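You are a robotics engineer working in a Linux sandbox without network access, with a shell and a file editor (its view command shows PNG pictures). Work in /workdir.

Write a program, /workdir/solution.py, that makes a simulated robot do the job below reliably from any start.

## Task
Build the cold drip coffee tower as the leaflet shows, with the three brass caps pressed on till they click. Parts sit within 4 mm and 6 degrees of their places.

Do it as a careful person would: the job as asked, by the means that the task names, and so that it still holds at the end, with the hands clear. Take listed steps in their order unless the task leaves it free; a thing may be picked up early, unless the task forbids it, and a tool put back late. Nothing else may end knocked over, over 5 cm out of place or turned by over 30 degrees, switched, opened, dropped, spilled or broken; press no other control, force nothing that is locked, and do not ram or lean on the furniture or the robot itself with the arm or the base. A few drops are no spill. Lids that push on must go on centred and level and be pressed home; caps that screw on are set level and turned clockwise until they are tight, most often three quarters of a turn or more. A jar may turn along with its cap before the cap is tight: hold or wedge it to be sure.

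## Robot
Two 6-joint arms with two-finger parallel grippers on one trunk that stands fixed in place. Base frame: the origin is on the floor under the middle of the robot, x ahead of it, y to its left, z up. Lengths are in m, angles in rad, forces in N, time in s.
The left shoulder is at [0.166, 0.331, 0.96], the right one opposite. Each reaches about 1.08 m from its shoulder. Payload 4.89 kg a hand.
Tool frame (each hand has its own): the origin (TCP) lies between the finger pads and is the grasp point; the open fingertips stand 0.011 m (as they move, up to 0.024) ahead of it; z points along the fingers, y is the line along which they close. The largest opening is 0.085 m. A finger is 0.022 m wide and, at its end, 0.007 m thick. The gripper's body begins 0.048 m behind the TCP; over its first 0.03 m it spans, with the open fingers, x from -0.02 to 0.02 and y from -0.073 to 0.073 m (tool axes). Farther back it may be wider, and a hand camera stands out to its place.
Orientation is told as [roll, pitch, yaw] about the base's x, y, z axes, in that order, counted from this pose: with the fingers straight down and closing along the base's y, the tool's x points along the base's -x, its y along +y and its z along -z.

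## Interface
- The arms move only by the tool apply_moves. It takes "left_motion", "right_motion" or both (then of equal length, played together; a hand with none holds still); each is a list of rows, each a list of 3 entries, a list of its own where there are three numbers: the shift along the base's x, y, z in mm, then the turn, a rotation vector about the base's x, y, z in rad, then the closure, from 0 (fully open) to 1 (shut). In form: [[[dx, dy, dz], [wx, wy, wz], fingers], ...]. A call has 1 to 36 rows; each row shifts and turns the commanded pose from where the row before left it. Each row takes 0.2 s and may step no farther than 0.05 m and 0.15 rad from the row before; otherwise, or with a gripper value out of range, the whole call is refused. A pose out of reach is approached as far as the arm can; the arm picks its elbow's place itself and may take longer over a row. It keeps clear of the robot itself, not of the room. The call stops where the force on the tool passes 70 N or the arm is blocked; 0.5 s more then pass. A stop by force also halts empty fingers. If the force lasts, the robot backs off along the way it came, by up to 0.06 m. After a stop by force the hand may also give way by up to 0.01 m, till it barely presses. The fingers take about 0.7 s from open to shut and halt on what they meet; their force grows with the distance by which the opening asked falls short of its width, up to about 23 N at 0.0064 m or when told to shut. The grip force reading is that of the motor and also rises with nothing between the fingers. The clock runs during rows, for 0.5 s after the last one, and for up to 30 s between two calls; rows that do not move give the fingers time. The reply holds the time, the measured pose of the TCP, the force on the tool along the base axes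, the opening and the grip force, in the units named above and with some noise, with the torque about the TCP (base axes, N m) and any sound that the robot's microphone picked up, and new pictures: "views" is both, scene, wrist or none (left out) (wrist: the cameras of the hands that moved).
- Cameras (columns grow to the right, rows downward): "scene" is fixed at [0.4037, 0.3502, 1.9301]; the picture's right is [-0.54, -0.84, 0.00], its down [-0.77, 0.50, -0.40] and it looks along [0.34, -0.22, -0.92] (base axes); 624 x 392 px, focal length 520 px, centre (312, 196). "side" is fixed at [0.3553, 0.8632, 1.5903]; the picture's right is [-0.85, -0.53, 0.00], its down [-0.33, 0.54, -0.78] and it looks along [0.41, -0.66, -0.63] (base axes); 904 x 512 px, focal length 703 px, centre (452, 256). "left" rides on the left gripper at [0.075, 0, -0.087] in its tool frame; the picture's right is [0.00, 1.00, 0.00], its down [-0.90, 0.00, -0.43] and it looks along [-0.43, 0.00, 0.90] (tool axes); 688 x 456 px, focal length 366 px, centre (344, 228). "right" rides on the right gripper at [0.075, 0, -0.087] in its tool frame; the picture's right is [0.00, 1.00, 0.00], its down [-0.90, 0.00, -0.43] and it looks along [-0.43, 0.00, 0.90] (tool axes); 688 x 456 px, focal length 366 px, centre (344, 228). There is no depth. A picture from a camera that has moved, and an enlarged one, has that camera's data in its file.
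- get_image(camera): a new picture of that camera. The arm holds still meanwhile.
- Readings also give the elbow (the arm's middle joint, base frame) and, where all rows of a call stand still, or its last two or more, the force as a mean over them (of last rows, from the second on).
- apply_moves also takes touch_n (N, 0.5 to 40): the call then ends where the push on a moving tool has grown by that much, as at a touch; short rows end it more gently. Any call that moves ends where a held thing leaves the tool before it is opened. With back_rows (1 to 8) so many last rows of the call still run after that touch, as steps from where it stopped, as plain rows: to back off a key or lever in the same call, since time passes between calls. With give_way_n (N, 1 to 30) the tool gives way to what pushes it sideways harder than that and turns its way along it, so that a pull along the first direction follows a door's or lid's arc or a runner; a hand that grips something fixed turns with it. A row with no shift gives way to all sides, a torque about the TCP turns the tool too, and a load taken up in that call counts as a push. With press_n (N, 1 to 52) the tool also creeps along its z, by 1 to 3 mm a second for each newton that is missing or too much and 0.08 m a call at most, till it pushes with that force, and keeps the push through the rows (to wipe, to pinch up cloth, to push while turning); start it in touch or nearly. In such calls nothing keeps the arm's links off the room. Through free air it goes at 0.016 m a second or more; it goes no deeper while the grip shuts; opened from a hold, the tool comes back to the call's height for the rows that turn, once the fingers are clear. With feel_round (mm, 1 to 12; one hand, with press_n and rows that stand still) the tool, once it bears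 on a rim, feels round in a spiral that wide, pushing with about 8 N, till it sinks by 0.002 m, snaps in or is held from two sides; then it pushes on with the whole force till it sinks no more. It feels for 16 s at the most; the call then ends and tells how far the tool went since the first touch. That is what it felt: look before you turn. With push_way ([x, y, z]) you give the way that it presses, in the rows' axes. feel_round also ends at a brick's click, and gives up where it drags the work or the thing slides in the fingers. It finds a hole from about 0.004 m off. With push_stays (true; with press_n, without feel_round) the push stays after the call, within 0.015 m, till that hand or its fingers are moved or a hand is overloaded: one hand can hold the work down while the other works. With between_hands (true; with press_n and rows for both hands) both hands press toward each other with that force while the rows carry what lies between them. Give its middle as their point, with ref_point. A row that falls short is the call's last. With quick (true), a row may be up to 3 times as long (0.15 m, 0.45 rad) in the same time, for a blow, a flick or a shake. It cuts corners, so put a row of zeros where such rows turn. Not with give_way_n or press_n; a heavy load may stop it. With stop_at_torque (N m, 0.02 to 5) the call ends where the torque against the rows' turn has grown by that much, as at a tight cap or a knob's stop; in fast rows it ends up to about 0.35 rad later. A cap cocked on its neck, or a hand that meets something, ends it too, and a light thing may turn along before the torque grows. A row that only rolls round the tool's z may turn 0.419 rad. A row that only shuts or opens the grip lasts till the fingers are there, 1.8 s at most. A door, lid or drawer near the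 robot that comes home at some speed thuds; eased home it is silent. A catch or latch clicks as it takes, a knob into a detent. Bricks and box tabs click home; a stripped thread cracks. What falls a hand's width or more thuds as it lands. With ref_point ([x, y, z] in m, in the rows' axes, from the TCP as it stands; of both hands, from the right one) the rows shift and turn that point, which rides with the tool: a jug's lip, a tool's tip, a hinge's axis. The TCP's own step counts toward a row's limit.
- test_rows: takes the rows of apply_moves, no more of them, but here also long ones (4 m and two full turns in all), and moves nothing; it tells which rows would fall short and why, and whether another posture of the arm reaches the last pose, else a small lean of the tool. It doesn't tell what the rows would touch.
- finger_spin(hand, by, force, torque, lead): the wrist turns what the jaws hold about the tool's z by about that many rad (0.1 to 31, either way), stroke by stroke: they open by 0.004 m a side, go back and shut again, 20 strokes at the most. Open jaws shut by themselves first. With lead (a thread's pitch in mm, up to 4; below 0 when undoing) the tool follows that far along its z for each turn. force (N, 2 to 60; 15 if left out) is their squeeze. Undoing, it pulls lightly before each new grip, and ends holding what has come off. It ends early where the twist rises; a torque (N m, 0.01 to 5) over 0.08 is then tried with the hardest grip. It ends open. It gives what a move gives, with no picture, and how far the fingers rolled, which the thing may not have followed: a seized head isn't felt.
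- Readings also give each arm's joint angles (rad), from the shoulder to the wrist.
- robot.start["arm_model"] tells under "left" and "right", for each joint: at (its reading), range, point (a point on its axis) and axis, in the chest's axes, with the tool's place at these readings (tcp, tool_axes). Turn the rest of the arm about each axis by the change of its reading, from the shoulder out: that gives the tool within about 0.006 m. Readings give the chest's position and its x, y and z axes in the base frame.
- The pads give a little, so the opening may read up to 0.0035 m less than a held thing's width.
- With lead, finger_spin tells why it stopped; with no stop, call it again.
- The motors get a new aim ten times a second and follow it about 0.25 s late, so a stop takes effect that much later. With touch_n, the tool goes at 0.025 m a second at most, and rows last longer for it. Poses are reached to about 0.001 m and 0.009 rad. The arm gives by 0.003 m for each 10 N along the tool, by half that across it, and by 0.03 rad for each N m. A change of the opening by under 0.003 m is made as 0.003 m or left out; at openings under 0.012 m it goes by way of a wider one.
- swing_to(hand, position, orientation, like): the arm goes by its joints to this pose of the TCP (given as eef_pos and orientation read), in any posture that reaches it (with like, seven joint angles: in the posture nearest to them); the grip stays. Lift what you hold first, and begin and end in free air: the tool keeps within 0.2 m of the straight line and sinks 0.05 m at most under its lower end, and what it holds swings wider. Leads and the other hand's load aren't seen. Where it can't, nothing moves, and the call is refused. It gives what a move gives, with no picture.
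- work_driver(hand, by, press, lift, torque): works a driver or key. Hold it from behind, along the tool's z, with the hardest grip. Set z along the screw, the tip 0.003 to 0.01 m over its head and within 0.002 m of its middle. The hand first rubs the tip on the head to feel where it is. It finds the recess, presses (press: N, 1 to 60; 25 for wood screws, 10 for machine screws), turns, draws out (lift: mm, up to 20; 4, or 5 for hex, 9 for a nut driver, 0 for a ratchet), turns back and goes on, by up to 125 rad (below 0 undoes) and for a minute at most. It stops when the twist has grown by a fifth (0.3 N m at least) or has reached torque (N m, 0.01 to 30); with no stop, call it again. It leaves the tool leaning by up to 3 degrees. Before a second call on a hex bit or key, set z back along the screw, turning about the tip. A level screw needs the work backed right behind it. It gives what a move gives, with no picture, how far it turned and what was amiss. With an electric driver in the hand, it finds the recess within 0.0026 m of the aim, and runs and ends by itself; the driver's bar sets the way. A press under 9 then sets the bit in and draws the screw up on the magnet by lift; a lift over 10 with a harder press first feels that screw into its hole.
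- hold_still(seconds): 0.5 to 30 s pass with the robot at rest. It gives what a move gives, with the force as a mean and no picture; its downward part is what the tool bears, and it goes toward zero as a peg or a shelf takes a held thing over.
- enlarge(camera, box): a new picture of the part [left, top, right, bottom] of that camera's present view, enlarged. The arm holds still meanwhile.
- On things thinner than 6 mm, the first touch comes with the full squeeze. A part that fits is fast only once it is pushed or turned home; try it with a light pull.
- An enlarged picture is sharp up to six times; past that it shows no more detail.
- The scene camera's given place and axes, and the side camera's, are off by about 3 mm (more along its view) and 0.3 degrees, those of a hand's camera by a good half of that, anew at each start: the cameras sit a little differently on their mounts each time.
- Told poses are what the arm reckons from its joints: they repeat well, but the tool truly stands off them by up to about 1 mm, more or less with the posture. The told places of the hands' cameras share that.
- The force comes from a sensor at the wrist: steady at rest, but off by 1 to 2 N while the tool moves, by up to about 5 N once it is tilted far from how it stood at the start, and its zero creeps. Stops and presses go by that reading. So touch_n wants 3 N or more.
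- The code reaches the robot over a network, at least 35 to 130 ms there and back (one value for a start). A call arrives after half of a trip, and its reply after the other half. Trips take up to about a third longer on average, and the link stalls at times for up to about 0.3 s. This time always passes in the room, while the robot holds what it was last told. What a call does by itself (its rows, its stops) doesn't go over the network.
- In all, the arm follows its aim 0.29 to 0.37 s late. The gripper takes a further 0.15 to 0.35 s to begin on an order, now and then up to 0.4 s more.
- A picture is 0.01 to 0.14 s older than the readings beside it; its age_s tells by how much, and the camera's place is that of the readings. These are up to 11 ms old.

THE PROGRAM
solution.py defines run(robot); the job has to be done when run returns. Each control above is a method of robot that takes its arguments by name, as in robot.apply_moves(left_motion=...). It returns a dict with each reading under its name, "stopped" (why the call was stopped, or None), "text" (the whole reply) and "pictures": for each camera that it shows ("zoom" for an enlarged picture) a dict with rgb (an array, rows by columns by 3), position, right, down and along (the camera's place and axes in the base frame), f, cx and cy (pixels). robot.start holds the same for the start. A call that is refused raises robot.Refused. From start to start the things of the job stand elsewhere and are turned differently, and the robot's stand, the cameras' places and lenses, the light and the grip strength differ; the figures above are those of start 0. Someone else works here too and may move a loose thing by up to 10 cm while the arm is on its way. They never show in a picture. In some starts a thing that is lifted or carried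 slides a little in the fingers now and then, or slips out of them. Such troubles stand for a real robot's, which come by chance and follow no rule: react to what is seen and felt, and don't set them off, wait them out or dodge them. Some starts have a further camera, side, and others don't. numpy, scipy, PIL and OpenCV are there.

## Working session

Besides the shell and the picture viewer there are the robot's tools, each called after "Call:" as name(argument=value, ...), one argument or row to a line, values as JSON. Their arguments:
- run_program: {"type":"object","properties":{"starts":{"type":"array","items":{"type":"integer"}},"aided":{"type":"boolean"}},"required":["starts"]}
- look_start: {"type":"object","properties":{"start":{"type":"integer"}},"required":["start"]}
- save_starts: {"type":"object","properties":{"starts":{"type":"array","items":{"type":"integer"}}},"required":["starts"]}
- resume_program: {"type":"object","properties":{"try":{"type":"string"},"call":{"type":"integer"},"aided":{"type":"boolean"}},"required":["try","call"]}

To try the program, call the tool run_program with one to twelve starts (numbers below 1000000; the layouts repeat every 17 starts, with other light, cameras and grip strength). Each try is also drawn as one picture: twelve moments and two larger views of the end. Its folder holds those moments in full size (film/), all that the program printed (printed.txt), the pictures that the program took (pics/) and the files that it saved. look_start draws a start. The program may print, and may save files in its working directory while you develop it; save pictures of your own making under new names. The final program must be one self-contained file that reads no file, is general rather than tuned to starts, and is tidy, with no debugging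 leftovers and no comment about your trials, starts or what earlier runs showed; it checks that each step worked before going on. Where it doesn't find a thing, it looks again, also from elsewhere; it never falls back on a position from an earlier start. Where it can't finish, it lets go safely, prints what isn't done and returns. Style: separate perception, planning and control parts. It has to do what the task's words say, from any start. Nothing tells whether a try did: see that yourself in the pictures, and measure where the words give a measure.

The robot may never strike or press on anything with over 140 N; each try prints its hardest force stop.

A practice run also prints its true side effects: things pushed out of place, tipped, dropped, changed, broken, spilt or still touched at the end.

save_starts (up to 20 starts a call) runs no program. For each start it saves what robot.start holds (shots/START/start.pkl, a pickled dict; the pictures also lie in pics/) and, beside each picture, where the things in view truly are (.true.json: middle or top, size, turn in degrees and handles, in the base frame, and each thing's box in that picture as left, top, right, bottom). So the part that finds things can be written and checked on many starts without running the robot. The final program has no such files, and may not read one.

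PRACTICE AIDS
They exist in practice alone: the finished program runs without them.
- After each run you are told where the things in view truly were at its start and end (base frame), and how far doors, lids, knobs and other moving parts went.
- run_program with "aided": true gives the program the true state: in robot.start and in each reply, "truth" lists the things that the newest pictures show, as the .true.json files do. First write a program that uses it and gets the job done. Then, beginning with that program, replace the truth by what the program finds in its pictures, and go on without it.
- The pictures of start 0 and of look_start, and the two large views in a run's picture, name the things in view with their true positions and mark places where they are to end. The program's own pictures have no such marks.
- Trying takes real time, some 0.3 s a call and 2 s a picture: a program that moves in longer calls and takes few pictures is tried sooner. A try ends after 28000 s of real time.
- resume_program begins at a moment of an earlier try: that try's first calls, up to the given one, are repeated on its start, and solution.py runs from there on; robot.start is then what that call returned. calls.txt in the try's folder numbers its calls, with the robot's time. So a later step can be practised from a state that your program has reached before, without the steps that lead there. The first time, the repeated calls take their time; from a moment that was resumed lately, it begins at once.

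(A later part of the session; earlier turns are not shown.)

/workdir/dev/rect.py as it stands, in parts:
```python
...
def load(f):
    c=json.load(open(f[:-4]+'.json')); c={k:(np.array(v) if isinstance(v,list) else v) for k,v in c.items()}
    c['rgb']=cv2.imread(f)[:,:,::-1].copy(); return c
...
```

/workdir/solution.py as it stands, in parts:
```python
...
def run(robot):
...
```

View /tmp/m1.png

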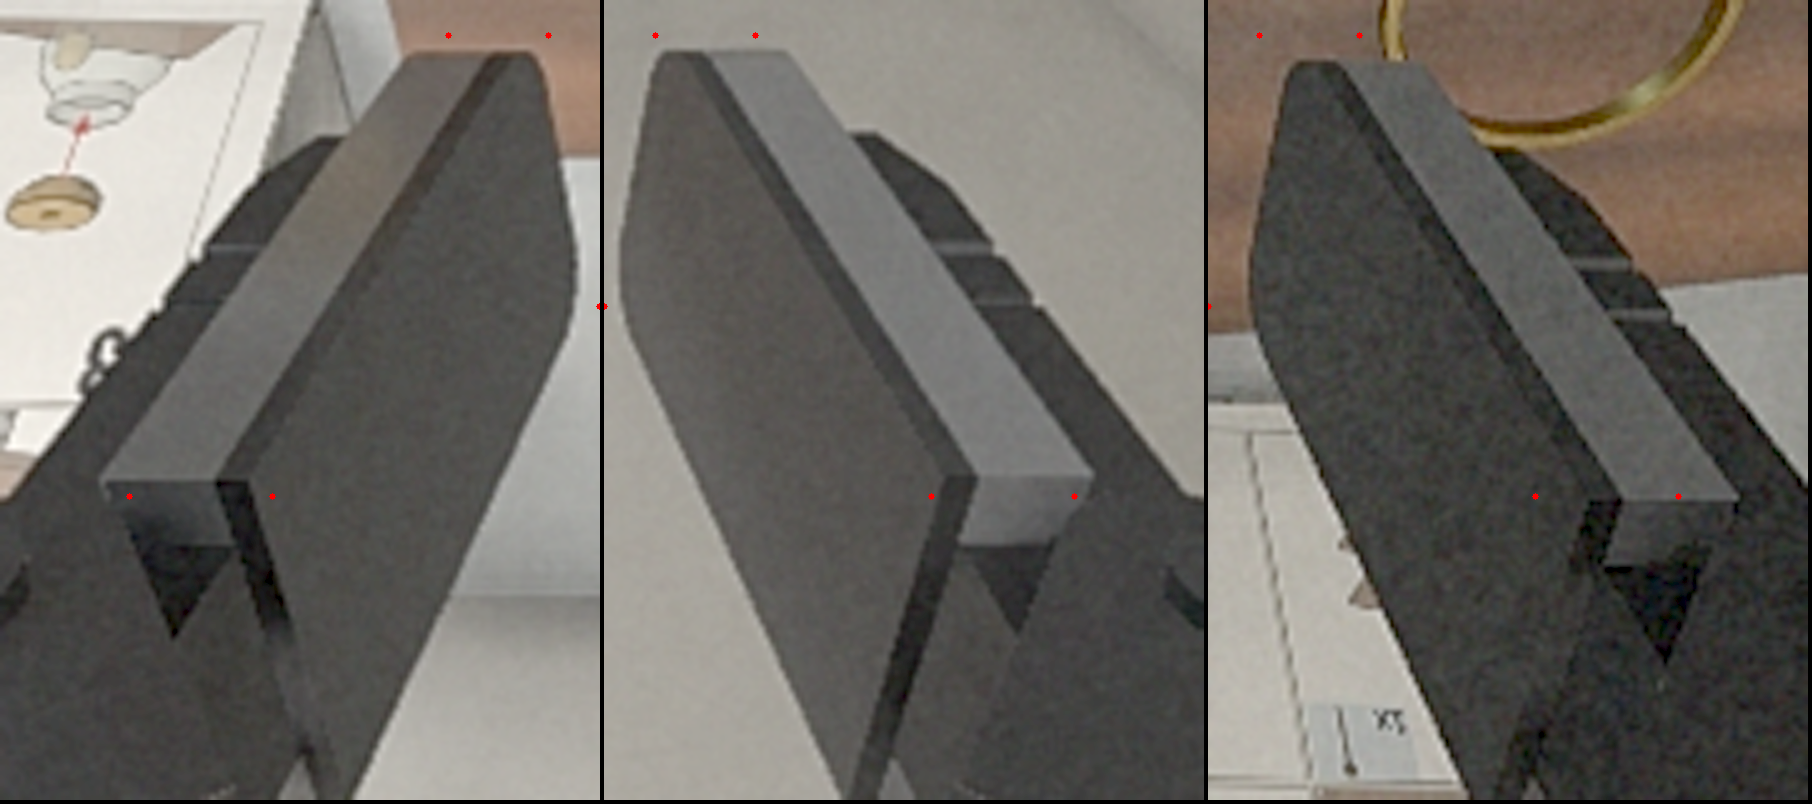

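```bash
cd /workdir
cat > src/a_geometry.py <<'EOF'
"""Builds the cold drip coffee tower with two arms.

The parts of this file: geometry, the kit's shapes, the world model, perception,
planning, control and the job itself.  Lengths are in metres, tables of shapes
in millimetres, and poses are 4 x 4 matrices in the robot's base frame.
"""
import itertools
from dataclasses import dataclass, field

import cv2
import numpy as np
from scipy import ndimage
from scipy.spatial.transform import Rotation

# ============================================================================
# Geometry
# ============================================================================

MM = 0.001
DEG = np.pi / 180
X, Y, Z = np.eye(3)
HANDS = ("left", "right")


def frame(position=(0, 0, 0), rotation=np.eye(3)):
    pose = np.eye(4)
    pose[:3, :3], pose[:3, 3] = rotation, position
    return pose


def turn(vector):
    """The pose that turns about the origin by a rotation vector."""
    return frame(rotation=Rotation.from_rotvec(vector).as_matrix())


def upright(position, yaw=0.0):
    return frame(position) @ turn(Z * yaw)


def inverse(pose):
    return np.linalg.inv(pose)


def carry(pose, points):
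    return np.asarray(points) @ pose[:3, :3].T + pose[:3, 3]


def shifted(pose, shift):
    return frame(shift) @ pose


def twisted(pose, twist, pivot):
    """The pose after a shift twist[:3] and a turn twist[3:] about the pivot."""
    return frame(pivot + twist[:3]) @ turn(twist[3:]) @ frame(-pivot) @ pose


def turn_between(first, second):
    return Rotation.from_matrix(second[:3, :3] @ first[:3, :3].T).as_rotvec()


def blend(first, second, share):
    twist = np.r_[second[:3, 3] - first[:3, 3], turn_between(first, second)]
    return twisted(first, share * twist, first[:3, 3])


def norm(vectors):
    return np.sqrt(np.sum(np.square(vectors), axis=-1))


def unit(vectors):
    return vectors / np.maximum(norm(vectors), 1e-12)[..., None]


def yaw_of(pose):
    return np.arctan2(pose[1, 0], pose[0, 0])


def lean_of(pose):
    return np.arccos(np.clip(pose[2, 2], -1, 1))


def circle(radius, height, count):
    angles = (np.arange(count) + 0.5) * 2 * np.pi / count
    return np.c_[radius * np.cos(angles), radius * np.sin(angles), np.full(count, height)]


def grid(*axes):
    return np.stack(np.meshgrid(*axes, indexing="ij"), -1).reshape(-1, len(axes))


def steps(reach, step):
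    count = int(round(reach / step))
    return np.arange(-count, count + 1) * step


EOF
cat > src/b_shapes.py <<'EOF'
# ============================================================================
# The kit's shapes
# ============================================================================

def ring_edge(radius, height):
    """Points and tangents along a level circle."""
    points = circle(radius, height, int(np.clip(radius / (0.5 * MM), 10, 48)))
    return points, unit(np.cross(Z, points))


def line_edge(start, end):
    """Points and tangents along a straight edge."""
    start, end = np.asarray(start, float), np.asarray(end, float)
    count = int(np.clip(norm(end - start) / (2 * MM), 1, 24))
    shares = (np.arange(count)[:, None] + 0.5) / count
    return start + shares * (end - start), np.tile(unit(end - start), (count, 1))


class Lathe:
    """A solid of revolution, given by its closed (radius, height) profile."""

    CELL, BORDER = 0.25 * MM, 8 * MM

    def __init__(self, profile, at=(0, 0, 0), glass=False, trust=1.0):
        self.profile = np.array(profile, float) * MM
        self.at, self.glass, self.trust = np.array(at) * MM, glass, trust
        (_, low), (wide, high) = self.profile.min(0), self.profile.max(0)
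        self.corners = self.at + [[-wide, -wide, low], [wide, wide, high]]
        self.origin = np.array([0, low - self.BORDER])
        self.extent = np.array([wide + self.BORDER, high + self.BORDER]) - self.origin
        columns, rows = np.ceil(self.extent / self.CELL).astype(int) + 1
        solid = np.zeros((rows, columns), np.uint8)
        cv2.fillPoly(solid, [np.round((self.profile - self.origin) / self.CELL).astype(np.int32)], 1)
        self.field = self.CELL * (ndimage.distance_transform_edt(1 - solid)
                                  - np.maximum(ndimage.distance_transform_edt(solid) - 1, 0))

    def distance(self, points):
        points = points - self.at
        plane = np.stack([np.hypot(points[:, 0], points[:, 1]), points[:, 2]], -1) - self.origin
        inside = np.clip(plane, 0, self.extent)
        cell = np.round(inside / self.CELL).astype(int)
        return self.field[cell[:, 1], cell[:, 0]] + norm(plane - inside)

    def edges(self, eye):
        """The creases, and the sides' outlines as seen from the eye."""
        eye = eye - self.at
        away, bearing = max(np.hypot(eye[0], eye[1]), 1e-6), np.arctan2(eye[1], eye[0])
        runs = unit(np.roll(self.profile, -1, 0) - self.profile)
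        for k, ((r0, z0), (r1, z1)) in enumerate(zip(self.profile, np.roll(self.profile, -1, 0))):
            if r0 > 0 and runs[k] @ runs[k - 1] < np.cos(33 * DEG):
                yield ring_edge(r0, z0)
            if runs[k, 1] > 0.05 and r0 + r1 > 0:
                cosine = (r0 + runs[k, 0] / runs[k, 1] * (eye[2] - z0)) / away
                if abs(cosine) < 1:
                    for angle in (bearing - np.arccos(cosine), bearing + np.arccos(cosine)):
                        out = np.array([np.cos(angle), np.sin(angle), 0])
                        yield line_edge(r0 * out + z0 * Z, r1 * out + z1 * Z)


class Block:
    """A box that stands on the point `at`, with upright (x, y, radius) holes."""

    glass = False

    def __init__(self, size, at=(0, 0, 0), holes=(), trust=1.0):
        self.half = np.array(size) * MM / 2
        self.at = np.array(at) * MM + self.half[2] * Z
        self.holes = np.array(holes, float).reshape(-1, 3) * MM
        self.trust = trust
        self.corners = self.at + [-self.half, self.half]

    def distance(self, points):
        points = points - self.at
        over = np.abs(points) - self.half
        distance = norm(np.maximum(over, 0)) + np.minimum(over.max(1), 0)
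        for x, y, radius in self.holes:
            within = radius - np.hypot(points[:, 0] - x, points[:, 1] - y)
            distance = np.where((within > 0) & (distance > 0), np.hypot(within, distance),
                                np.maximum(distance, within))
        return distance

    def edges(self, eye):
        square = np.array([[1, 1, 1], [-1, 1, 1], [-1, -1, 1], [1, -1, 1]]) * self.half
        for start, end in zip(square, np.roll(square, 1, 0)):
            yield line_edge(start, end)
            yield line_edge(start * [1, 1, -1], end * [1, 1, -1])
        for x, y, radius in self.holes:
            points, tangents = ring_edge(radius, self.half[2])
            yield points + [x, y, 0], tangents


class Shape:
    """A union of solids in the frame of a thing, whose origin is its foot."""

    def __init__(self, *solids):
        self.solids = solids
        corners = np.vstack([solid.corners for solid in solids])
        self.low, self.high = corners.min(0), corners.max(0)
        self.middle, self.radius = (self.low + self.high) / 2, norm(self.high - self.low) / 2

    def distance(self, points, within, opaque=False):
        """Signed distances of the points, cut off at `within`."""
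        distance = np.full(len(points), float(within))
        for solid in self.solids:
            if not (opaque and solid.glass):
                near = np.all((points > solid.corners[0] - within) & (points < solid.corners[1] + within), 1)
                distance[near] = np.minimum(distance[near], solid.distance(points[near]))
        return distance

    def outline(self, eye):
        """Points, tangents and weights of the edges that a camera at the eye may see."""
        edges = [(points + solid.at, tangents, np.full(len(points), solid.trust))
                 for solid in self.solids if solid.trust for points, tangents in solid.edges(eye)]
        return [np.concatenate(column) for column in zip(*edges)]


def pin(length, chamfer, at):
    return Lathe([(0, 0), (5, 0), (5, length - chamfer), (5 - chamfer, length), (0, length)], at)


def post(length):
    body = [(0, 17), (6, 17), (6, 0), (11.5, 0), (11.5, 20), (10.3, 23), (11.5, 26), (11.5, length - 26),
            (10.3, length - 23), (11.5, length - 20), (11.5, length), (0, length)]
    return Shape(Lathe(body), pin(27, 2, (0, 0, length)))


def band(inner, outer, low, high):
    return Lathe([(inner, low), (outer, low), (outer, high), (inner, high)])


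def glass(profile):
    return Lathe(profile, glass=True, trust=0.35)


PINS = [(-70.5, -67), (70.5, -67), (0, 73.5)]
RACK_TOP = 66
RACK_SLOTS = {"globe": -115, "chamber": -15, "funnel": 70, "needle": 130}

SHAPES = {
    "base": Shape(Block((196, 196, 20), trust=0.25), band(38, 42, 20, 24),
                  *[pin(15, 1.5, (x, y, 20)) for x, y in PINS]),
    "plate": Shape(Block((180, 180, 12), holes=[(0, 0, 28.7)] + [(x, y, 6) for x, y in PINS])),
    "long post": post(135),
    "short post": post(105),
    "carafe": Shape(glass([(0, 0), (34, 0), (36, 2), (36, 36), (26.3, 64), (26.3, 82), (23.7, 82),
                           (23.7, 64), (33.4, 36), (33.4, 3), (0, 3)]), band(26, 27, 66, 77)),
    "funnel": Shape(Lathe([(3, 0), (5, 0), (6, 8), (22.5, 20), (22.5, 26), (28, 26), (28, 40), (25.6, 40),
                           (25.6, 28), (20, 27), (20, 21), (3, 9)])),
    "chamber": Shape(glass([(2.5, 0), (4.5, 0), (6, 9), (27.5, 21), (27.5, 80), (25, 80), (25, 22), (2.5, 10)]),
                     band(27.5, 34, 45, 50)),
    "sieve": Shape(Lathe([(0, 0), (22, 0), (23.6, 5), (23.6, 50), (28, 50), (28, 62), (22, 62), (22, 4), (0, 4)])),
    "spreader": Shape(Lathe([(0, 0), (18.5, 0), (20.3, 2), (20.3, 7), (27, 7), (27, 10), (7, 10), (8, 23),
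                             (6, 25), (0, 25)])),
    "cap": Shape(Lathe([(0, 18), (6, 18), (6, 0), (13, 0), (13, 3.5), (12, 4.5), (13, 6), (13, 17), (11.3, 24),
                        (6.5, 29), (0, 31)])),
    "globe": Shape(glass([(3, 0), (5, 0), (6, 9), (27, 21), (27, 40), (41, 56), (46, 76), (41, 94), (26.5, 108),
                          (26.5, 122), (24.5, 122), (24.5, 107), (39, 93), (44, 76), (39, 57), (25, 41),
                          (25, 22), (3, 10)]), band(27, 34, 34, 38)),
    "stopper": Shape(Lathe([(4, 0), (21.5, 0), (23.6, 2.5), (23.6, 7), (29, 7), (29, 18), (28, 19), (5.8, 19),
                            (4, 16)])),
    "needle": Shape(Lathe([(0, 0), (1, 0), (3, 6), (3, 104), (10, 104), (10, 118), (8, 120), (0, 120)])),
    "rack": Shape(Block((76, 320, 10), (0, 0, RACK_TOP - 10), holes=[(0, -115, 28.7), (0, -15, 28.7), (0, 70, 23.7)]),
                  Block((76, 8, RACK_TOP - 10), (0, -156, 0), trust=0.3),
                  Block((76, 8, RACK_TOP - 10), (0, 156, 0), trust=0.3),
                  Lathe([(4, RACK_TOP), (10, RACK_TOP), (10, 105), (4, 105)], (0, 130, 0))),
}


@dataclass(eq=False)
class Thing:
    kind: str
    pose: np.ndarray
    placed: bool = False

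    @property
    def shape(self):
        return SHAPES[self.kind]

    @property
    def position(self):
        return self.pose[:3, 3]

    @property
    def middle(self):
        return carry(self.pose, self.shape.middle)


def distance_to(things, points, within, opaque=False):
    """The signed distance of each point from the nearest thing, cut off at `within`."""
    distance = np.full(len(points), float(within))
    for thing in things:
        near = np.flatnonzero(norm(points - thing.middle) < thing.shape.radius + within)
        if len(near):
            local = carry(inverse(thing.pose), points[near])
            distance[near] = np.minimum(distance[near], thing.shape.distance(local, within, opaque))
    return distance


EOF
cat > src/c_robot_model.py <<'EOF'
# ============================================================================
# The robot's shape and kinematics
# ============================================================================

FULL_OPENING = 0.0852
FINGERS_DOWN = np.diag([-1.0, 1.0, -1.0])
CAMERA_PITCH = 25.49 * DEG
# The hand camera in the tool frame; its axes are the picture's right, its down and the view.
CAMERA_MOUNT = frame((0.075, 0, -0.087), np.array([
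    [0, -np.cos(CAMERA_PITCH), -np.sin(CAMERA_PITCH)], [1, 0, 0],
    [0, -np.sin(CAMERA_PITCH), np.cos(CAMERA_PITCH)]]))


def fingertip(opening):
    """How far the fingertips stand ahead of the TCP."""
    return np.sqrt(0.05715 ** 2 - (opening / 2 - 0.0055) ** 2) - 0.0325


def hand_balls(opening):
    """Balls (x, y, z, radius) that fill the hand, in the tool frame; the pads' come first."""
    half, tip = opening / 2 / MM, fingertip(opening) / MM
    pads = [(x, half + 3.7, tip - back, 3.7) for x in (-7.3, -2.4, 2.4, 7.3) for back in (3.7, 9, 15, 22, 29, 35)]
    links = [(x, half + 9, tip - back, 5) for x in (-3.5, 3.5) for back in (10, 18, 26, 34)]
    elbow = np.array([np.interp(half, (0, 12, 28, 43), (56, 59, 63, 64)),
                      np.interp(half, (0, 12, 28, 43), (-64, -69, -78, -87))])
    knuckle, heel = np.array([half + 25, tip - 49]), np.array([half + 8, tip - 44])
    for x in (-8, 8):
        links += [(x, *(knuckle + share * (elbow - knuckle)), 7.5) for share in np.linspace(0, 1, 5)]
        links += [(x, *(heel + knuckle) / 2, 7.5)]
        links += [(1.5 * x, *(heel + share * ([13, -78] - heel)), 7.5) for share in np.linspace(0, 0.75, 4)]
    body = [(x, y, -59, 11) for x in (-9, 9) for y in (-13, 0, 13)]
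    body += [(0, y, -80, 21) for y in (-24, 0, 24)] + [(0, y, -82, 13) for y in (-48, 48)]
    body += [(x, y, -112, 15) for x, y, _ in circle(25, 0, 8)]
    body += [(0, 0, z, 42) for z in (-140, -170, -200, -230, -255, -274)]
    body += [(x, y, z, 10) for x in (-36, -46) for y in (-7, 7) for z in (-90, -102, -114)]
    body += [(79, 0, -100, 23), (58, 0, -112, 11), (45, 0, -119, 11)]
    mirrored = [[(x, side * y, z, r) for side in (1, -1) for x, y, z, r in balls] for balls in (pads, links)]
    return np.array(mirrored[0] + mirrored[1] + body) * MM


PAD_BALLS = 48


def placed_balls(poses, balls):
    """The balls at each of the poses: an array of poses by balls by (x, y, z, radius)."""
    centres = balls[:, :3] @ poses[:, :3, :3].transpose(0, 2, 1) + poses[:, None, :3, 3]
    return np.concatenate([centres, np.broadcast_to(balls[:, 3:], centres.shape[:2] + (1,))], -1)


EOF
cat > src/d_perception.py <<'EOF'
# ============================================================================
# Perception
# ============================================================================

class View:
    """A picture and the camera that took it."""

    def __init__(self, picture, camera, blockers=np.zeros((0, 4))):
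        self.rgb = np.asarray(picture["rgb"])
        self.focal, self.centre = picture["f"], np.array([picture["cx"], picture["cy"]])
        self.size = np.array(self.rgb.shape[1::-1])
        self.camera, self.eye, self.blockers = camera, camera[:3, 3], blockers
        self.gradients = {}

    def project(self, points):
        """Pixels (from the picture's corner) and depths of points."""
        local = (points - self.eye) @ self.camera[:3, :3]
        depth = np.maximum(local[..., 2], 1e-3)
        return self.centre + self.focal * local[..., :2] / depth[..., None], depth

    def pixel_size(self, point):
        return self.project(point)[1] / self.focal

    def frames(self, pixels, border=3):
        return np.all((pixels > border) & (pixels < self.size - border), -1)

    def pixel_motion(self, points, motions):
        """How the pixels of points move with their motions (points by motions by 3)."""
        pixels, depth = self.project(points)
        local = motions @ self.camera[:3, :3]
        sideways = local[..., :2] - ((pixels - self.centre) / self.focal)[:, None] * local[..., 2:]
        return sideways * (self.focal / depth)[:, None, None]

    def behind_robot(self, points):
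        rays, centres = points - self.eye, self.blockers[:, :3] - self.eye
        along = unit(rays) @ centres.T
        hit = np.sum(centres ** 2, 1) - along ** 2 < (self.blockers[:, 3] + 1.5 * MM) ** 2
        return np.any(hit & (along > 0) & (along < norm(rays)[:, None]), 1)

    def sees(self, points, things):
        """Which points lie in the picture with nothing opaque before them."""
        seen = self.frames(self.project(points)[0]) & ~self.behind_robot(points)
        marks = np.r_[1:8, 8:60:2.5, 60:300:5] * MM
        rays = self.eye - points[seen]
        probes = points[seen, None] + unit(rays)[:, None] * np.minimum(marks, norm(rays)[:, None])[..., None]
        inside = distance_to(things, probes.reshape(-1, 3), 1 * MM, opaque=True) < -0.3 * MM
        seen[seen] = ~inside.reshape(-1, len(marks)).any(1)
        return seen

    def contrast(self, pixels, normals, detail):
        """Squared contrast across and along edges through the pixels, at a scale of `detail` pixels."""
        shrink = 2 ** max(int(np.log2(max(detail, 1))), 0)
        if shrink not in self.gradients:
            image = cv2.resize(self.rgb.astype(np.float32), None, fx=1 / shrink, fy=1 / shrink,
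                               interpolation=cv2.INTER_AREA)
            image = np.log(cv2.GaussianBlur(image, (0, 0), 0.8) + 30)
            grey = image.mean(2, keepdims=True)
            image = np.concatenate([grey, 1.2 * cv2.GaussianBlur(image - grey, (0, 0), 0.6)], 2)
            dx, dy = (cv2.Scharr(image, -1, *order, scale=1 / 32) for order in ((1, 0), (0, 1)))
            self.gradients[shrink] = np.dstack([(dx * dx).sum(2), (dx * dy).sum(2), (dy * dy).sum(2)])
        where = (pixels / shrink - 0.5).astype(np.float32)
        xx, xy, yy = np.moveaxis(cv2.remap(self.gradients[shrink], where, None, cv2.INTER_LINEAR), -1, 0)
        nx, ny = normals[:, :1], normals[:, 1:]
        across = xx * nx * nx + 2 * xy * nx * ny + yy * ny * ny
        return across, xx + yy - across


FAINT_EDGE = 0.022


@dataclass
class Freedom:
    """How a pose may be wrong: twists of one standard deviation about a pivot."""
    twists: np.ndarray
    pivot: np.ndarray

    @classmethod
    def about(cls, pose, shifts, turns=(0, 0, 0)):
        """Shifts (mm) along and turns (degrees) about the axes of a pose."""
        axes, none = pose[:3, :3].T, np.zeros((3, 3))
        twists = np.block([[axes * np.c_[shifts] * MM, none], [none, axes * np.c_[turns] * DEG]])
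        return cls(twists[norm(twists) > 0], pose[:3, 3].copy())

    def motions(self, points):
        return self.twists[:, :3] + np.cross(self.twists[:, 3:], (points - self.pivot)[:, None])

    def apply(self, pose, amounts):
        return twisted(pose, amounts @ self.twists, self.pivot)


@dataclass
class Fit:
    pose: np.ndarray
    support: float = 0.0
    seen: float = 0.0


class EdgeFitter:
    """Finds the pose at which a shape's edges lie on the edges in some views."""

    def __init__(self, kind, views, others=()):
        self.kind, self.views, self.others = kind, views, list(others)

    def edges(self, pose):
        """For each view, the visible edge points, their tangents and weights, in the thing's frame."""
        result = []
        for view in self.views:
            points, tangents, weights = SHAPES[self.kind].outline(carry(inverse(pose), view.eye))
            seen = view.sees(carry(pose, points), self.others + [Thing(self.kind, pose)])
            if seen.sum() >= 8:
                result.append((view, points[seen], tangents[seen], weights[seen]))
        return result

    @staticmethod
    def in_picture(view, pose, points, tangents):
        points = carry(pose, points)
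        along = unit(view.pixel_motion(points, (tangents @ pose[:3, :3].T)[:, None])[:, 0])
        return (points, *view.project(points), along[:, ::-1] * [1, -1])

    def search(self, pose, freedom, amounts, detail):
        """The best of the poses that the rows of amounts stand for, and its score."""
        scores, total = np.zeros(len(amounts)), 1e-9
        for view, points, tangents, weights in self.edges(pose):
            points, pixels, depth, normals = self.in_picture(view, pose, points, tangents)
            moved = pixels[:, None] + amounts @ view.pixel_motion(points, freedom.motions(points))
            across, along = view.contrast(moved, normals, detail * view.focal / np.median(depth))
            scores += weights @ (np.maximum(across - 3 * along, 0) / (across + along + (2 * FAINT_EDGE) ** 2))
            total += weights.sum()
        scores = scores / total - 0.004 * np.sum(amounts ** 2, 1)
        return amounts[scores.argmax()], scores.max()

    def measure(self, view, pose, points, tangents, reach):
        """The offsets (m) from model edges to the picture's nearest edges, and how clear those are."""
        points, pixels, depth, normals = self.in_picture(view, pose, points, tangents)
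        scale = view.focal / np.median(depth)
        detail = max(reach * scale / 4, 1.0)
        spread = max(reach * scale, 2.0)
        offsets = np.linspace(-1.5, 1.5, 19) * spread
        across, along = view.contrast(pixels[:, None] + normals[:, None] * offsets[:, None], normals, detail)
        strength = np.sqrt(np.maximum(across, 0))
        clear = np.maximum(across - 2 * along, 0) / (across + along + FAINT_EDGE ** 2)
        peak = (strength[:, 1:-1] >= strength[:, :-2]) & (strength[:, 1:-1] > strength[:, 2:])
        merit = peak * (clear * strength ** 0.25)[:, 1:-1] * np.exp(-(offsets[1:-1] / spread) ** 2)
        rows, best = np.arange(len(points)), merit.argmax(1) + 1
        before, top, after = (strength[rows, best + k] for k in (-1, 0, 1))
        fine = np.clip(0.5 * (after - before) / np.maximum(2 * top - before - after, 1e-9), -1, 1)
        offset = (offsets[best] + fine * (offsets[1] - offsets[0])) * depth / view.focal
        return points, normals * (depth / view.focal)[:, None], offset, clear[rows, best] * peak.any(1), spread / scale

    def refine(self, start, freedom, amounts, reaches):
        fit = Fit(freedom.apply(start, amounts))
        for reach in reaches:
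            edges = self.edges(fit.pose)
            for _ in range(3):
                matrix, pull, found, total = np.eye(len(amounts)), -amounts, 0.0, 0.0
                for view, points, tangents, weights in edges:
                    points, normals, offset, clear, spread = self.measure(view, fit.pose, points, tangents, reach)
                    slopes = np.einsum("nkj,nj->nk", view.pixel_motion(points, freedom.motions(points)), normals)
                    near = 1 / (1 + (2.5 * offset / spread) ** 2)
                    noise = np.hypot(0.15 * MM, spread / 4) ** 2 * max(len(points) / 40, 1)
                    weighted = slopes.T * (weights * clear * near / noise)
                    matrix, pull = matrix + weighted @ slopes, pull + weighted @ offset
                    found += weights @ (np.minimum(clear / 0.4, 1) * (np.abs(offset) < 0.6 * spread))
                    total += weights.sum()
                amounts = amounts + np.linalg.solve(matrix, pull)
                fit = Fit(freedom.apply(start, amounts), found / max(total, 1), total)
        return fit

    def fit(self, pose, freedom, searched=2, step=1.0 * MM, span=2.5):
        """Searches the first twists over `span` deviations, then refines all of them."""
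        lever = np.r_[1, 1, 1, [SHAPES[self.kind].radius * 0.7] * 3]
        ranges = [steps(span, min(step / size, span)) if k < searched else [0.0]
                  for k, size in enumerate(norm(freedom.twists * lever))]
        amounts, _ = self.search(pose, freedom, grid(*ranges), step)
        return self.refine(pose, freedom, amounts, [1.5 * step, 0.9 * MM, 0.5 * MM])


class PadEdges:
    """The straight edges of the open finger pads, as the hand's camera sees them."""

    LINES = [((11, 43.7, -25), (11, 43.7, 5)), ((11, 50, -25), (11, 50, 5)), ((-11, 42.6, -20), (-11, 42.6, 5)),
             ((-6, 42.6, 11), (6, 42.6, 11)), ((10, 43.5, 9), (10, 49, 9)), ((11, 44, -26.5), (11, 49.5, -26.5))]
    at, glass, trust = np.zeros(3), True, 1.0
    corners = np.array([[-11, -50, -27], [11, 50, 11]]) * MM

    def edges(self, eye):
        for (start, end), side in itertools.product(self.LINES, (1, -1)):
            start, end = (np.array(point) * [1, side, 1] * MM for point in (start, end))
            for share in (0, 1 / 3, 2 / 3):
                yield line_edge(start + share * (end - start), start + (share + 1 / 3) * (end - start))


SHAPES["pads"] = Shape(PadEdges())


def calibrate_mount(pictures):
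    """Where a hand's camera truly sits in the tool frame, from its pictures of the open fingers."""
    views = [View(picture, CAMERA_MOUNT) for picture in pictures]
    freedom = Freedom.about(CAMERA_MOUNT, (2, 2, 2.5), (0.15, 0.15, 0.15))
    fit = EdgeFitter("pads", views).fit(np.eye(4), freedom, searched=3, step=0.6 * MM)
    return inverse(fit.pose) @ CAMERA_MOUNT, fit.support


EOF
cat > dev/build.py <<'EOF'
import glob,sys
src=''.join(open(f).read() for f in sorted(glob.glob('/workdir/src/*.py')))
open('/workdir/dev/sol.py','w').write(src)
extra=''.join('\n\n'+open(f).read() for f in sys.argv[1:])
open('/workdir/solution.py','w').write(src.rstrip('\n')+'\n'+extra) if (len(sys.argv)>1 or 'def run(' in src) else None
EOF
cat > dev/viz.py <<'EOF'
from sol import *
from rect import save
def draw(view,kind,pose,others=(),pad=25,size=420,im=None):
    """crop round a thing with its model edges"""
    e=EdgeFitter(kind,[view],others).edges(pose)
    if not e: return np.zeros((size,size,3),np.uint8)
    px=view.project(carry(pose,e[0][1]))[0]
    c=(px.max(0)+px.min(0))/2; h=(px.max(0)-px.min(0)).max()/2*1.15+3; s=size/2/h
    A=np.array([[s,0,size/2-s*(c[0]-0.5)-0.5],[0,s,size/2-s*(c[1]-0.5)-0.5]])
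    out=cv2.warpAffine(view.rgb,A,(size,size),flags=cv2.INTER_CUBIC); out=(255*(out/255.)**0.75).astype(np.uint8)
    for p in (px-c)*s+size/2-0.5: cv2.circle(out,(int(p[0]*8),int(p[1]*8)),8,(0,255,255),-1,cv2.LINE_AA,3)
    return out
EOF
python3 dev/build.py; cat > /tmp/a.py <<'EOF'
import sys; sys.path.insert(0,'/workdir/dev')
from viz import *
import pickle,time
np.set_printoptions(suppress=True,linewidth=200,precision=2)
ims=[];A=[]
for s in range(9):
    log=pickle.load(open(f'runs/007_start{s}/log.pkl','rb'))
    for h in HANDS:
        t=time.time()
        pics=[e['pic'] for e in log if e['cam']==h][2:]
        m,sup=calibrate_mount(pics)
        d=np.r_[(m[:3,3]-CAMERA_MOUNT[:3,3])*1000,turn_between(CAMERA_MOUNT,m)/DEG]; A.append(d)
        print(s,h,d,round(sup,2),round(time.time()-t,1))
print(np.mean(A,0),np.std(A,0))
EOF
python3 /tmp/a.py
```

```text
0 left [-0.96 -1.77  1.91  0.07  0.08 -0.  ] 0.72 0.3
0 right [-0.76  0.68  0.89  0.01  0.03 -0.01] 0.7 0.3
1 left [-0.88  1.29  0.97  0.12  0.12 -0.12] 0.73 0.3
1 right [-0.11  0.85 -0.6   0.03  0.12 -0.01] 0.7 0.3
2 left [ 0.74  0.23 -0.96  0.26 -0.    0.19] 0.68 0.3
2 right [-2.79  0.78  4.73 -0.06  0.09  0.07] 0.7 0.2
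3 left [-0.19  0.05 -1.65  0.06  0.07 -0.13] 0.73 0.2
3 right [-0.35 -0.44  1.57  0.06  0.    0.  ] 0.69 0.2
4 left [-2.44 -0.96  1.11  0.13  0.06 -0.12] 0.72 0.2
4 right [-0.74 -0.34 -0.74  0.01  0.05  0.07] 0.69 0.2
5 left [-2.43  0.22  1.23 -0.05  0.08  0.04] 0.72 0.2
5 right [-2.2  -1.1   2.05  0.19  0.02 -0.1 ] 0.73 0.2
6 left [-0.93  0.51  0.24  0.02  0.11 -0.02] 0.72 0.2
6 right [ 1.28  0.26  0.13  0.1   0.05 -0.06] 0.71 0.2
7 left [0.92 1.53 0.54 0.24 0.03 0.21] 0.65 0.2
7 right [-0.88  0.91  1.58  0.01  0.11 -0.04] 0.72 0.2
8 left [ 0.98  1.72  1.57 -0.08  0.07 -0.04] 0.72 0.2
8 right [-1.78 -1.36  1.16  0.16  0.1  -0.08] 0.71 0.2
[-0.75  0.17  0.87  0.07  0.07 -0.01] [1.21 0.97 1.39 0.1  0.04 0.09]
```

Call:
save_starts(
  starts=[17,18,19,20,21,22,23,24,25,26,27,28,29,30,31,32,33,34,35,36],
)

```text
shots/17: start.pkl, pics/000_scene.true.json, pics/000_right.true.json, pics/000_left.true.json, pics/000_side.true.json
shots/18: start.pkl, pics/000_scene.true.json, pics/000_right.true.json, pics/000_left.true.json, pics/000_side.true.json
shots/19: start.pkl, pics/000_scene.true.json, pics/000_right.true.json, pics/000_left.true.json, pics/000_side.true.json
shots/20: start.pkl, pics/000_scene.true.json, pics/000_right.true.json, pics/000_left.true.json, pics/000_side.true.json
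shots/21: start.pkl, pics/000_scene.true.json, pics/000_right.true.json, pics/000_left.true.json, pics/000_side.true.json
shots/22: start.pkl, pics/000_scene.true.json, pics/000_right.true.json, pics/000_left.true.json, pics/000_side.true.json
shots/23: start.pkl, pics/000_scene.true.json, pics/000_right.true.json, pics/000_left.true.json, pics/000_side.true.json
shots/24: start.pkl, pics/000_scene.true.json, pics/000_right.true.json, pics/000_left.true.json, pics/000_side.true.json
shots/25: start.pkl, pics/000_scene.true.json, pics/000_right.true.json, pics/000_left.true.json, pics/000_side.true.json
shots/26: start.pkl, pics/000_scene.true.json, pics/000_right.true.json, pics/000_left.true.json, pics/000_side.true.json
shots/27: start.pkl, pics/000_scene.true.json, pics/000_right.true.json, pics/000_left.true.json, pics/000_side.true.json
shots/28: start.pkl, pics/000_scene.true.json, pics/000_right.true.json, pics/000_left.true.json, pics/000_side.true.json
shots/29: start.pkl, pics/000_scene.true.json, pics/000_right.true.json, pics/000_left.true.json, pics/000_side.true.json
shots/30: start.pkl, pics/000_scene.true.json, pics/000_right.true.json, pics/000_left.true.json, pics/000_side.true.json
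shots/31: start.pkl, pics/000_scene.true.json, pics/000_right.true.json, pics/000_left.true.json, pics/000_side.true.json
shots/32: start.pkl, pics/000_scene.true.json, pics/000_right.true.json, pics/000_left.true.json, pics/000_side.true.json
shots/33: start.pkl, pics/000_scene.true.json, pics/000_right.true.json, pics/000_left.true.json, pics/000_side.true.json
shots/34: start.pkl, pics/000_scene.true.json, pics/000_right.true.json, pics/000_left.true.json, pics/000_side.true.json
shots/35: start.pkl, pics/000_scene.true.json, pics/000_right.true.json, pics/000_left.true.json, pics/000_side.true.json
shots/36: start.pkl, pics/000_scene.true.json, pics/000_right.true.json, pics/000_left.true.json, pics/000_side.true.json
```

Call:
save_starts(
  starts=[37,38,39,40,41,42,43,44,45,46,47,48,49,50,51,52,53,54,55,56],
)

```text
shots/37: start.pkl, pics/000_scene.true.json, pics/000_right.true.json, pics/000_left.true.json, pics/000_side.true.json
shots/38: start.pkl, pics/000_scene.true.json, pics/000_right.true.json, pics/000_left.true.json, pics/000_side.true.json
shots/39: start.pkl, pics/000_scene.true.json, pics/000_right.true.json, pics/000_left.true.json, pics/000_side.true.json
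shots/40: start.pkl, pics/000_scene.true.json, pics/000_right.true.json, pics/000_left.true.json, pics/000_side.true.json
shots/41: start.pkl, pics/000_scene.true.json, pics/000_right.true.json, pics/000_left.true.json, pics/000_side.true.json
shots/42: start.pkl, pics/000_scene.true.json, pics/000_right.true.json, pics/000_left.true.json, pics/000_side.true.json
shots/43: start.pkl, pics/000_scene.true.json, pics/000_right.true.json, pics/000_left.true.json, pics/000_side.true.json
shots/44: start.pkl, pics/000_scene.true.json, pics/000_right.true.json, pics/000_left.true.json, pics/000_side.true.json
shots/45: start.pkl, pics/000_scene.true.json, pics/000_right.true.json, pics/000_left.true.json, pics/000_side.true.json
shots/46: start.pkl, pics/000_scene.true.json, pics/000_right.true.json, pics/000_left.true.json, pics/000_side.true.json
shots/47: start.pkl, pics/000_scene.true.json, pics/000_right.true.json, pics/000_left.true.json, pics/000_side.true.json
shots/48: start.pkl, pics/000_scene.true.json, pics/000_right.true.json, pics/000_left.true.json, pics/000_side.true.json
shots/49: start.pkl, pics/000_scene.true.json, pics/000_right.true.json, pics/000_left.true.json, pics/000_side.true.json
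shots/50: start.pkl, pics/000_scene.true.json, pics/000_right.true.json, pics/000_left.true.json, pics/000_side.true.json
shots/51: start.pkl, pics/000_scene.true.json, pics/000_right.true.json, pics/000_left.true.json, pics/000_side.true.json
shots/52: start.pkl, pics/000_scene.true.json, pics/000_right.true.json, pics/000_left.true.json, pics/000_side.true.json
shots/53: start.pkl, pics/000_scene.true.json, pics/000_right.true.json, pics/000_left.true.json, pics/000_side.true.json
shots/54: start.pkl, pics/000_scene.true.json, pics/000_right.true.json, pics/000_left.true.json, pics/000_side.true.json
shots/55: start.pkl, pics/000_scene.true.json, pics/000_right.true.json, pics/000_left.true.json, pics/000_side.true.json
shots/56: start.pkl, pics/000_scene.true.json, pics/000_right.true.json, pics/000_left.true.json, pics/000_side.true.json
```

```bash
cd /workdir; cat > /tmp/a.py <<'EOF'
import sys; sys.path.insert(0,'/workdir/dev')
from viz import *
from lib0 import pose
import pickle,time,json,glob
np.set_printoptions(suppress=True,linewidth=200,precision=2)
D=[pickle.load(open(f'shots/{s}/start.pkl','rb')) for s in range(57)]
print('no side:',[s for s,d in enumerate(D) if 'side' not in d['pictures']], set(d['pictures']['left']['f'] for d in D), set(d['pictures']['scene']['rgb'].shape for d in D))
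for s in (0,17,34,51):
    t=json.load(open(f'shots/{s}/pics/000_scene.true.json'))['things']; print(s,[(x['name'][:8],x['centre']) for x in t if x['name'] in('tower base','carafe')],D[s]['left_eef_pos'],D[s]['pictures']['scene']['position'])
A=[];T=[];RES=[]
for d in D:
    for h in HANDS:
        m,sup=calibrate_mount([d['pictures'][h]])
        p,R=pose(d,h)
        A.append(np.r_[(m[:3,3]-CAMERA_MOUNT[:3,3])*1000,turn_between(CAMERA_MOUNT,m)/DEG,sup]); T.append((R.T@(d['pictures'][h]['position']-p)-CAMERA_MOUNT[:3,3])*1000)
        v=View(d['pictures'][h],m); F=EdgeFitter('pads',[v]); row=[]
        for a,b in PadEdges.LINES:
            for side in (1,-1):
                P,Tn=line_edge(np.array(a)*[1,side,1]*MM,np.array(b)*[1,side,1]*MM)
                _,n,off,cl,_=F.measure(v,np.eye(4),P,Tn,0.6*MM); row.append(np.median(off)*1000*side if np.median(cl)>0.3 else np.nan)
        RES.append(row)
A=np.array(A);T=np.array(T)
print(A.mean(0),A.std(0),A[:,-1].min()); print('L',A[::2].mean(0),'R',A[1::2].mean(0),T[::2].mean(0),T[1::2].mean(0))
print('corr',[np.polyfit(T[:,k],A[:,k],1)[0].round(2) for k in range(3)],T.std(0))
print(np.nanmedian(RES,0),np.nanstd(RES,0),np.isnan(RES).mean(0),sep='\n')
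EOF
python3 /tmp/a.py
```

```text
no side: [] {365.5} {(392, 624, 3)}
0 [('tower ba', [0.841, 0.058, 0.757]), ('carafe', [0.671, -0.061, 0.781])] [0.403, 0.6198, 1.0572] [0.4  0.35 1.93]
17 [('tower ba', [0.841, 0.058, 0.757]), ('carafe', [0.671, -0.061, 0.781])] [0.6692, 0.3331, 1.0656] [ 0.59 -0.19  1.83]
34 [('tower ba', [0.841, 0.058, 0.757]), ('carafe', [0.671, -0.061, 0.781])] [0.5791, 0.1959, 1.0575] [0.49 0.12 1.83]
51 [('tower ba', [0.841, 0.058, 0.757]), ('carafe', [0.671, -0.061, 0.781])] [0.5386, 0.2896, 1.0439] [0.66 0.12 1.86]
[-0.53 -0.05  0.11 -0.    0.02  0.01  0.71] [1.12 0.9  1.66 0.05 0.02 0.04 0.03] 0.584989710237687
L [-0.56  0.03  0.2   0.01  0.02  0.    0.71] R [-0.49 -0.13  0.01 -0.01  0.02  0.01  0.71] [-0.03 -0.02  0.52] [-0.06  0.12 -0.56]
corr [np.float64(0.01), np.float64(-0.17), np.float64(0.14)] [0.53 0.49 0.57]
[-0.05 -0.08  0.12  0.8   0.03  0.03  0.05  0.06 -0.2  -0.18  0.02  0.03]
[0.08 0.06 0.5  0.09 0.16 0.05 0.2  0.08 0.14 0.19 0.11 0.08]
[0.   0.   0.57 0.07 0.   0.   0.   0.   0.   0.04 0.01 0.  ]
```

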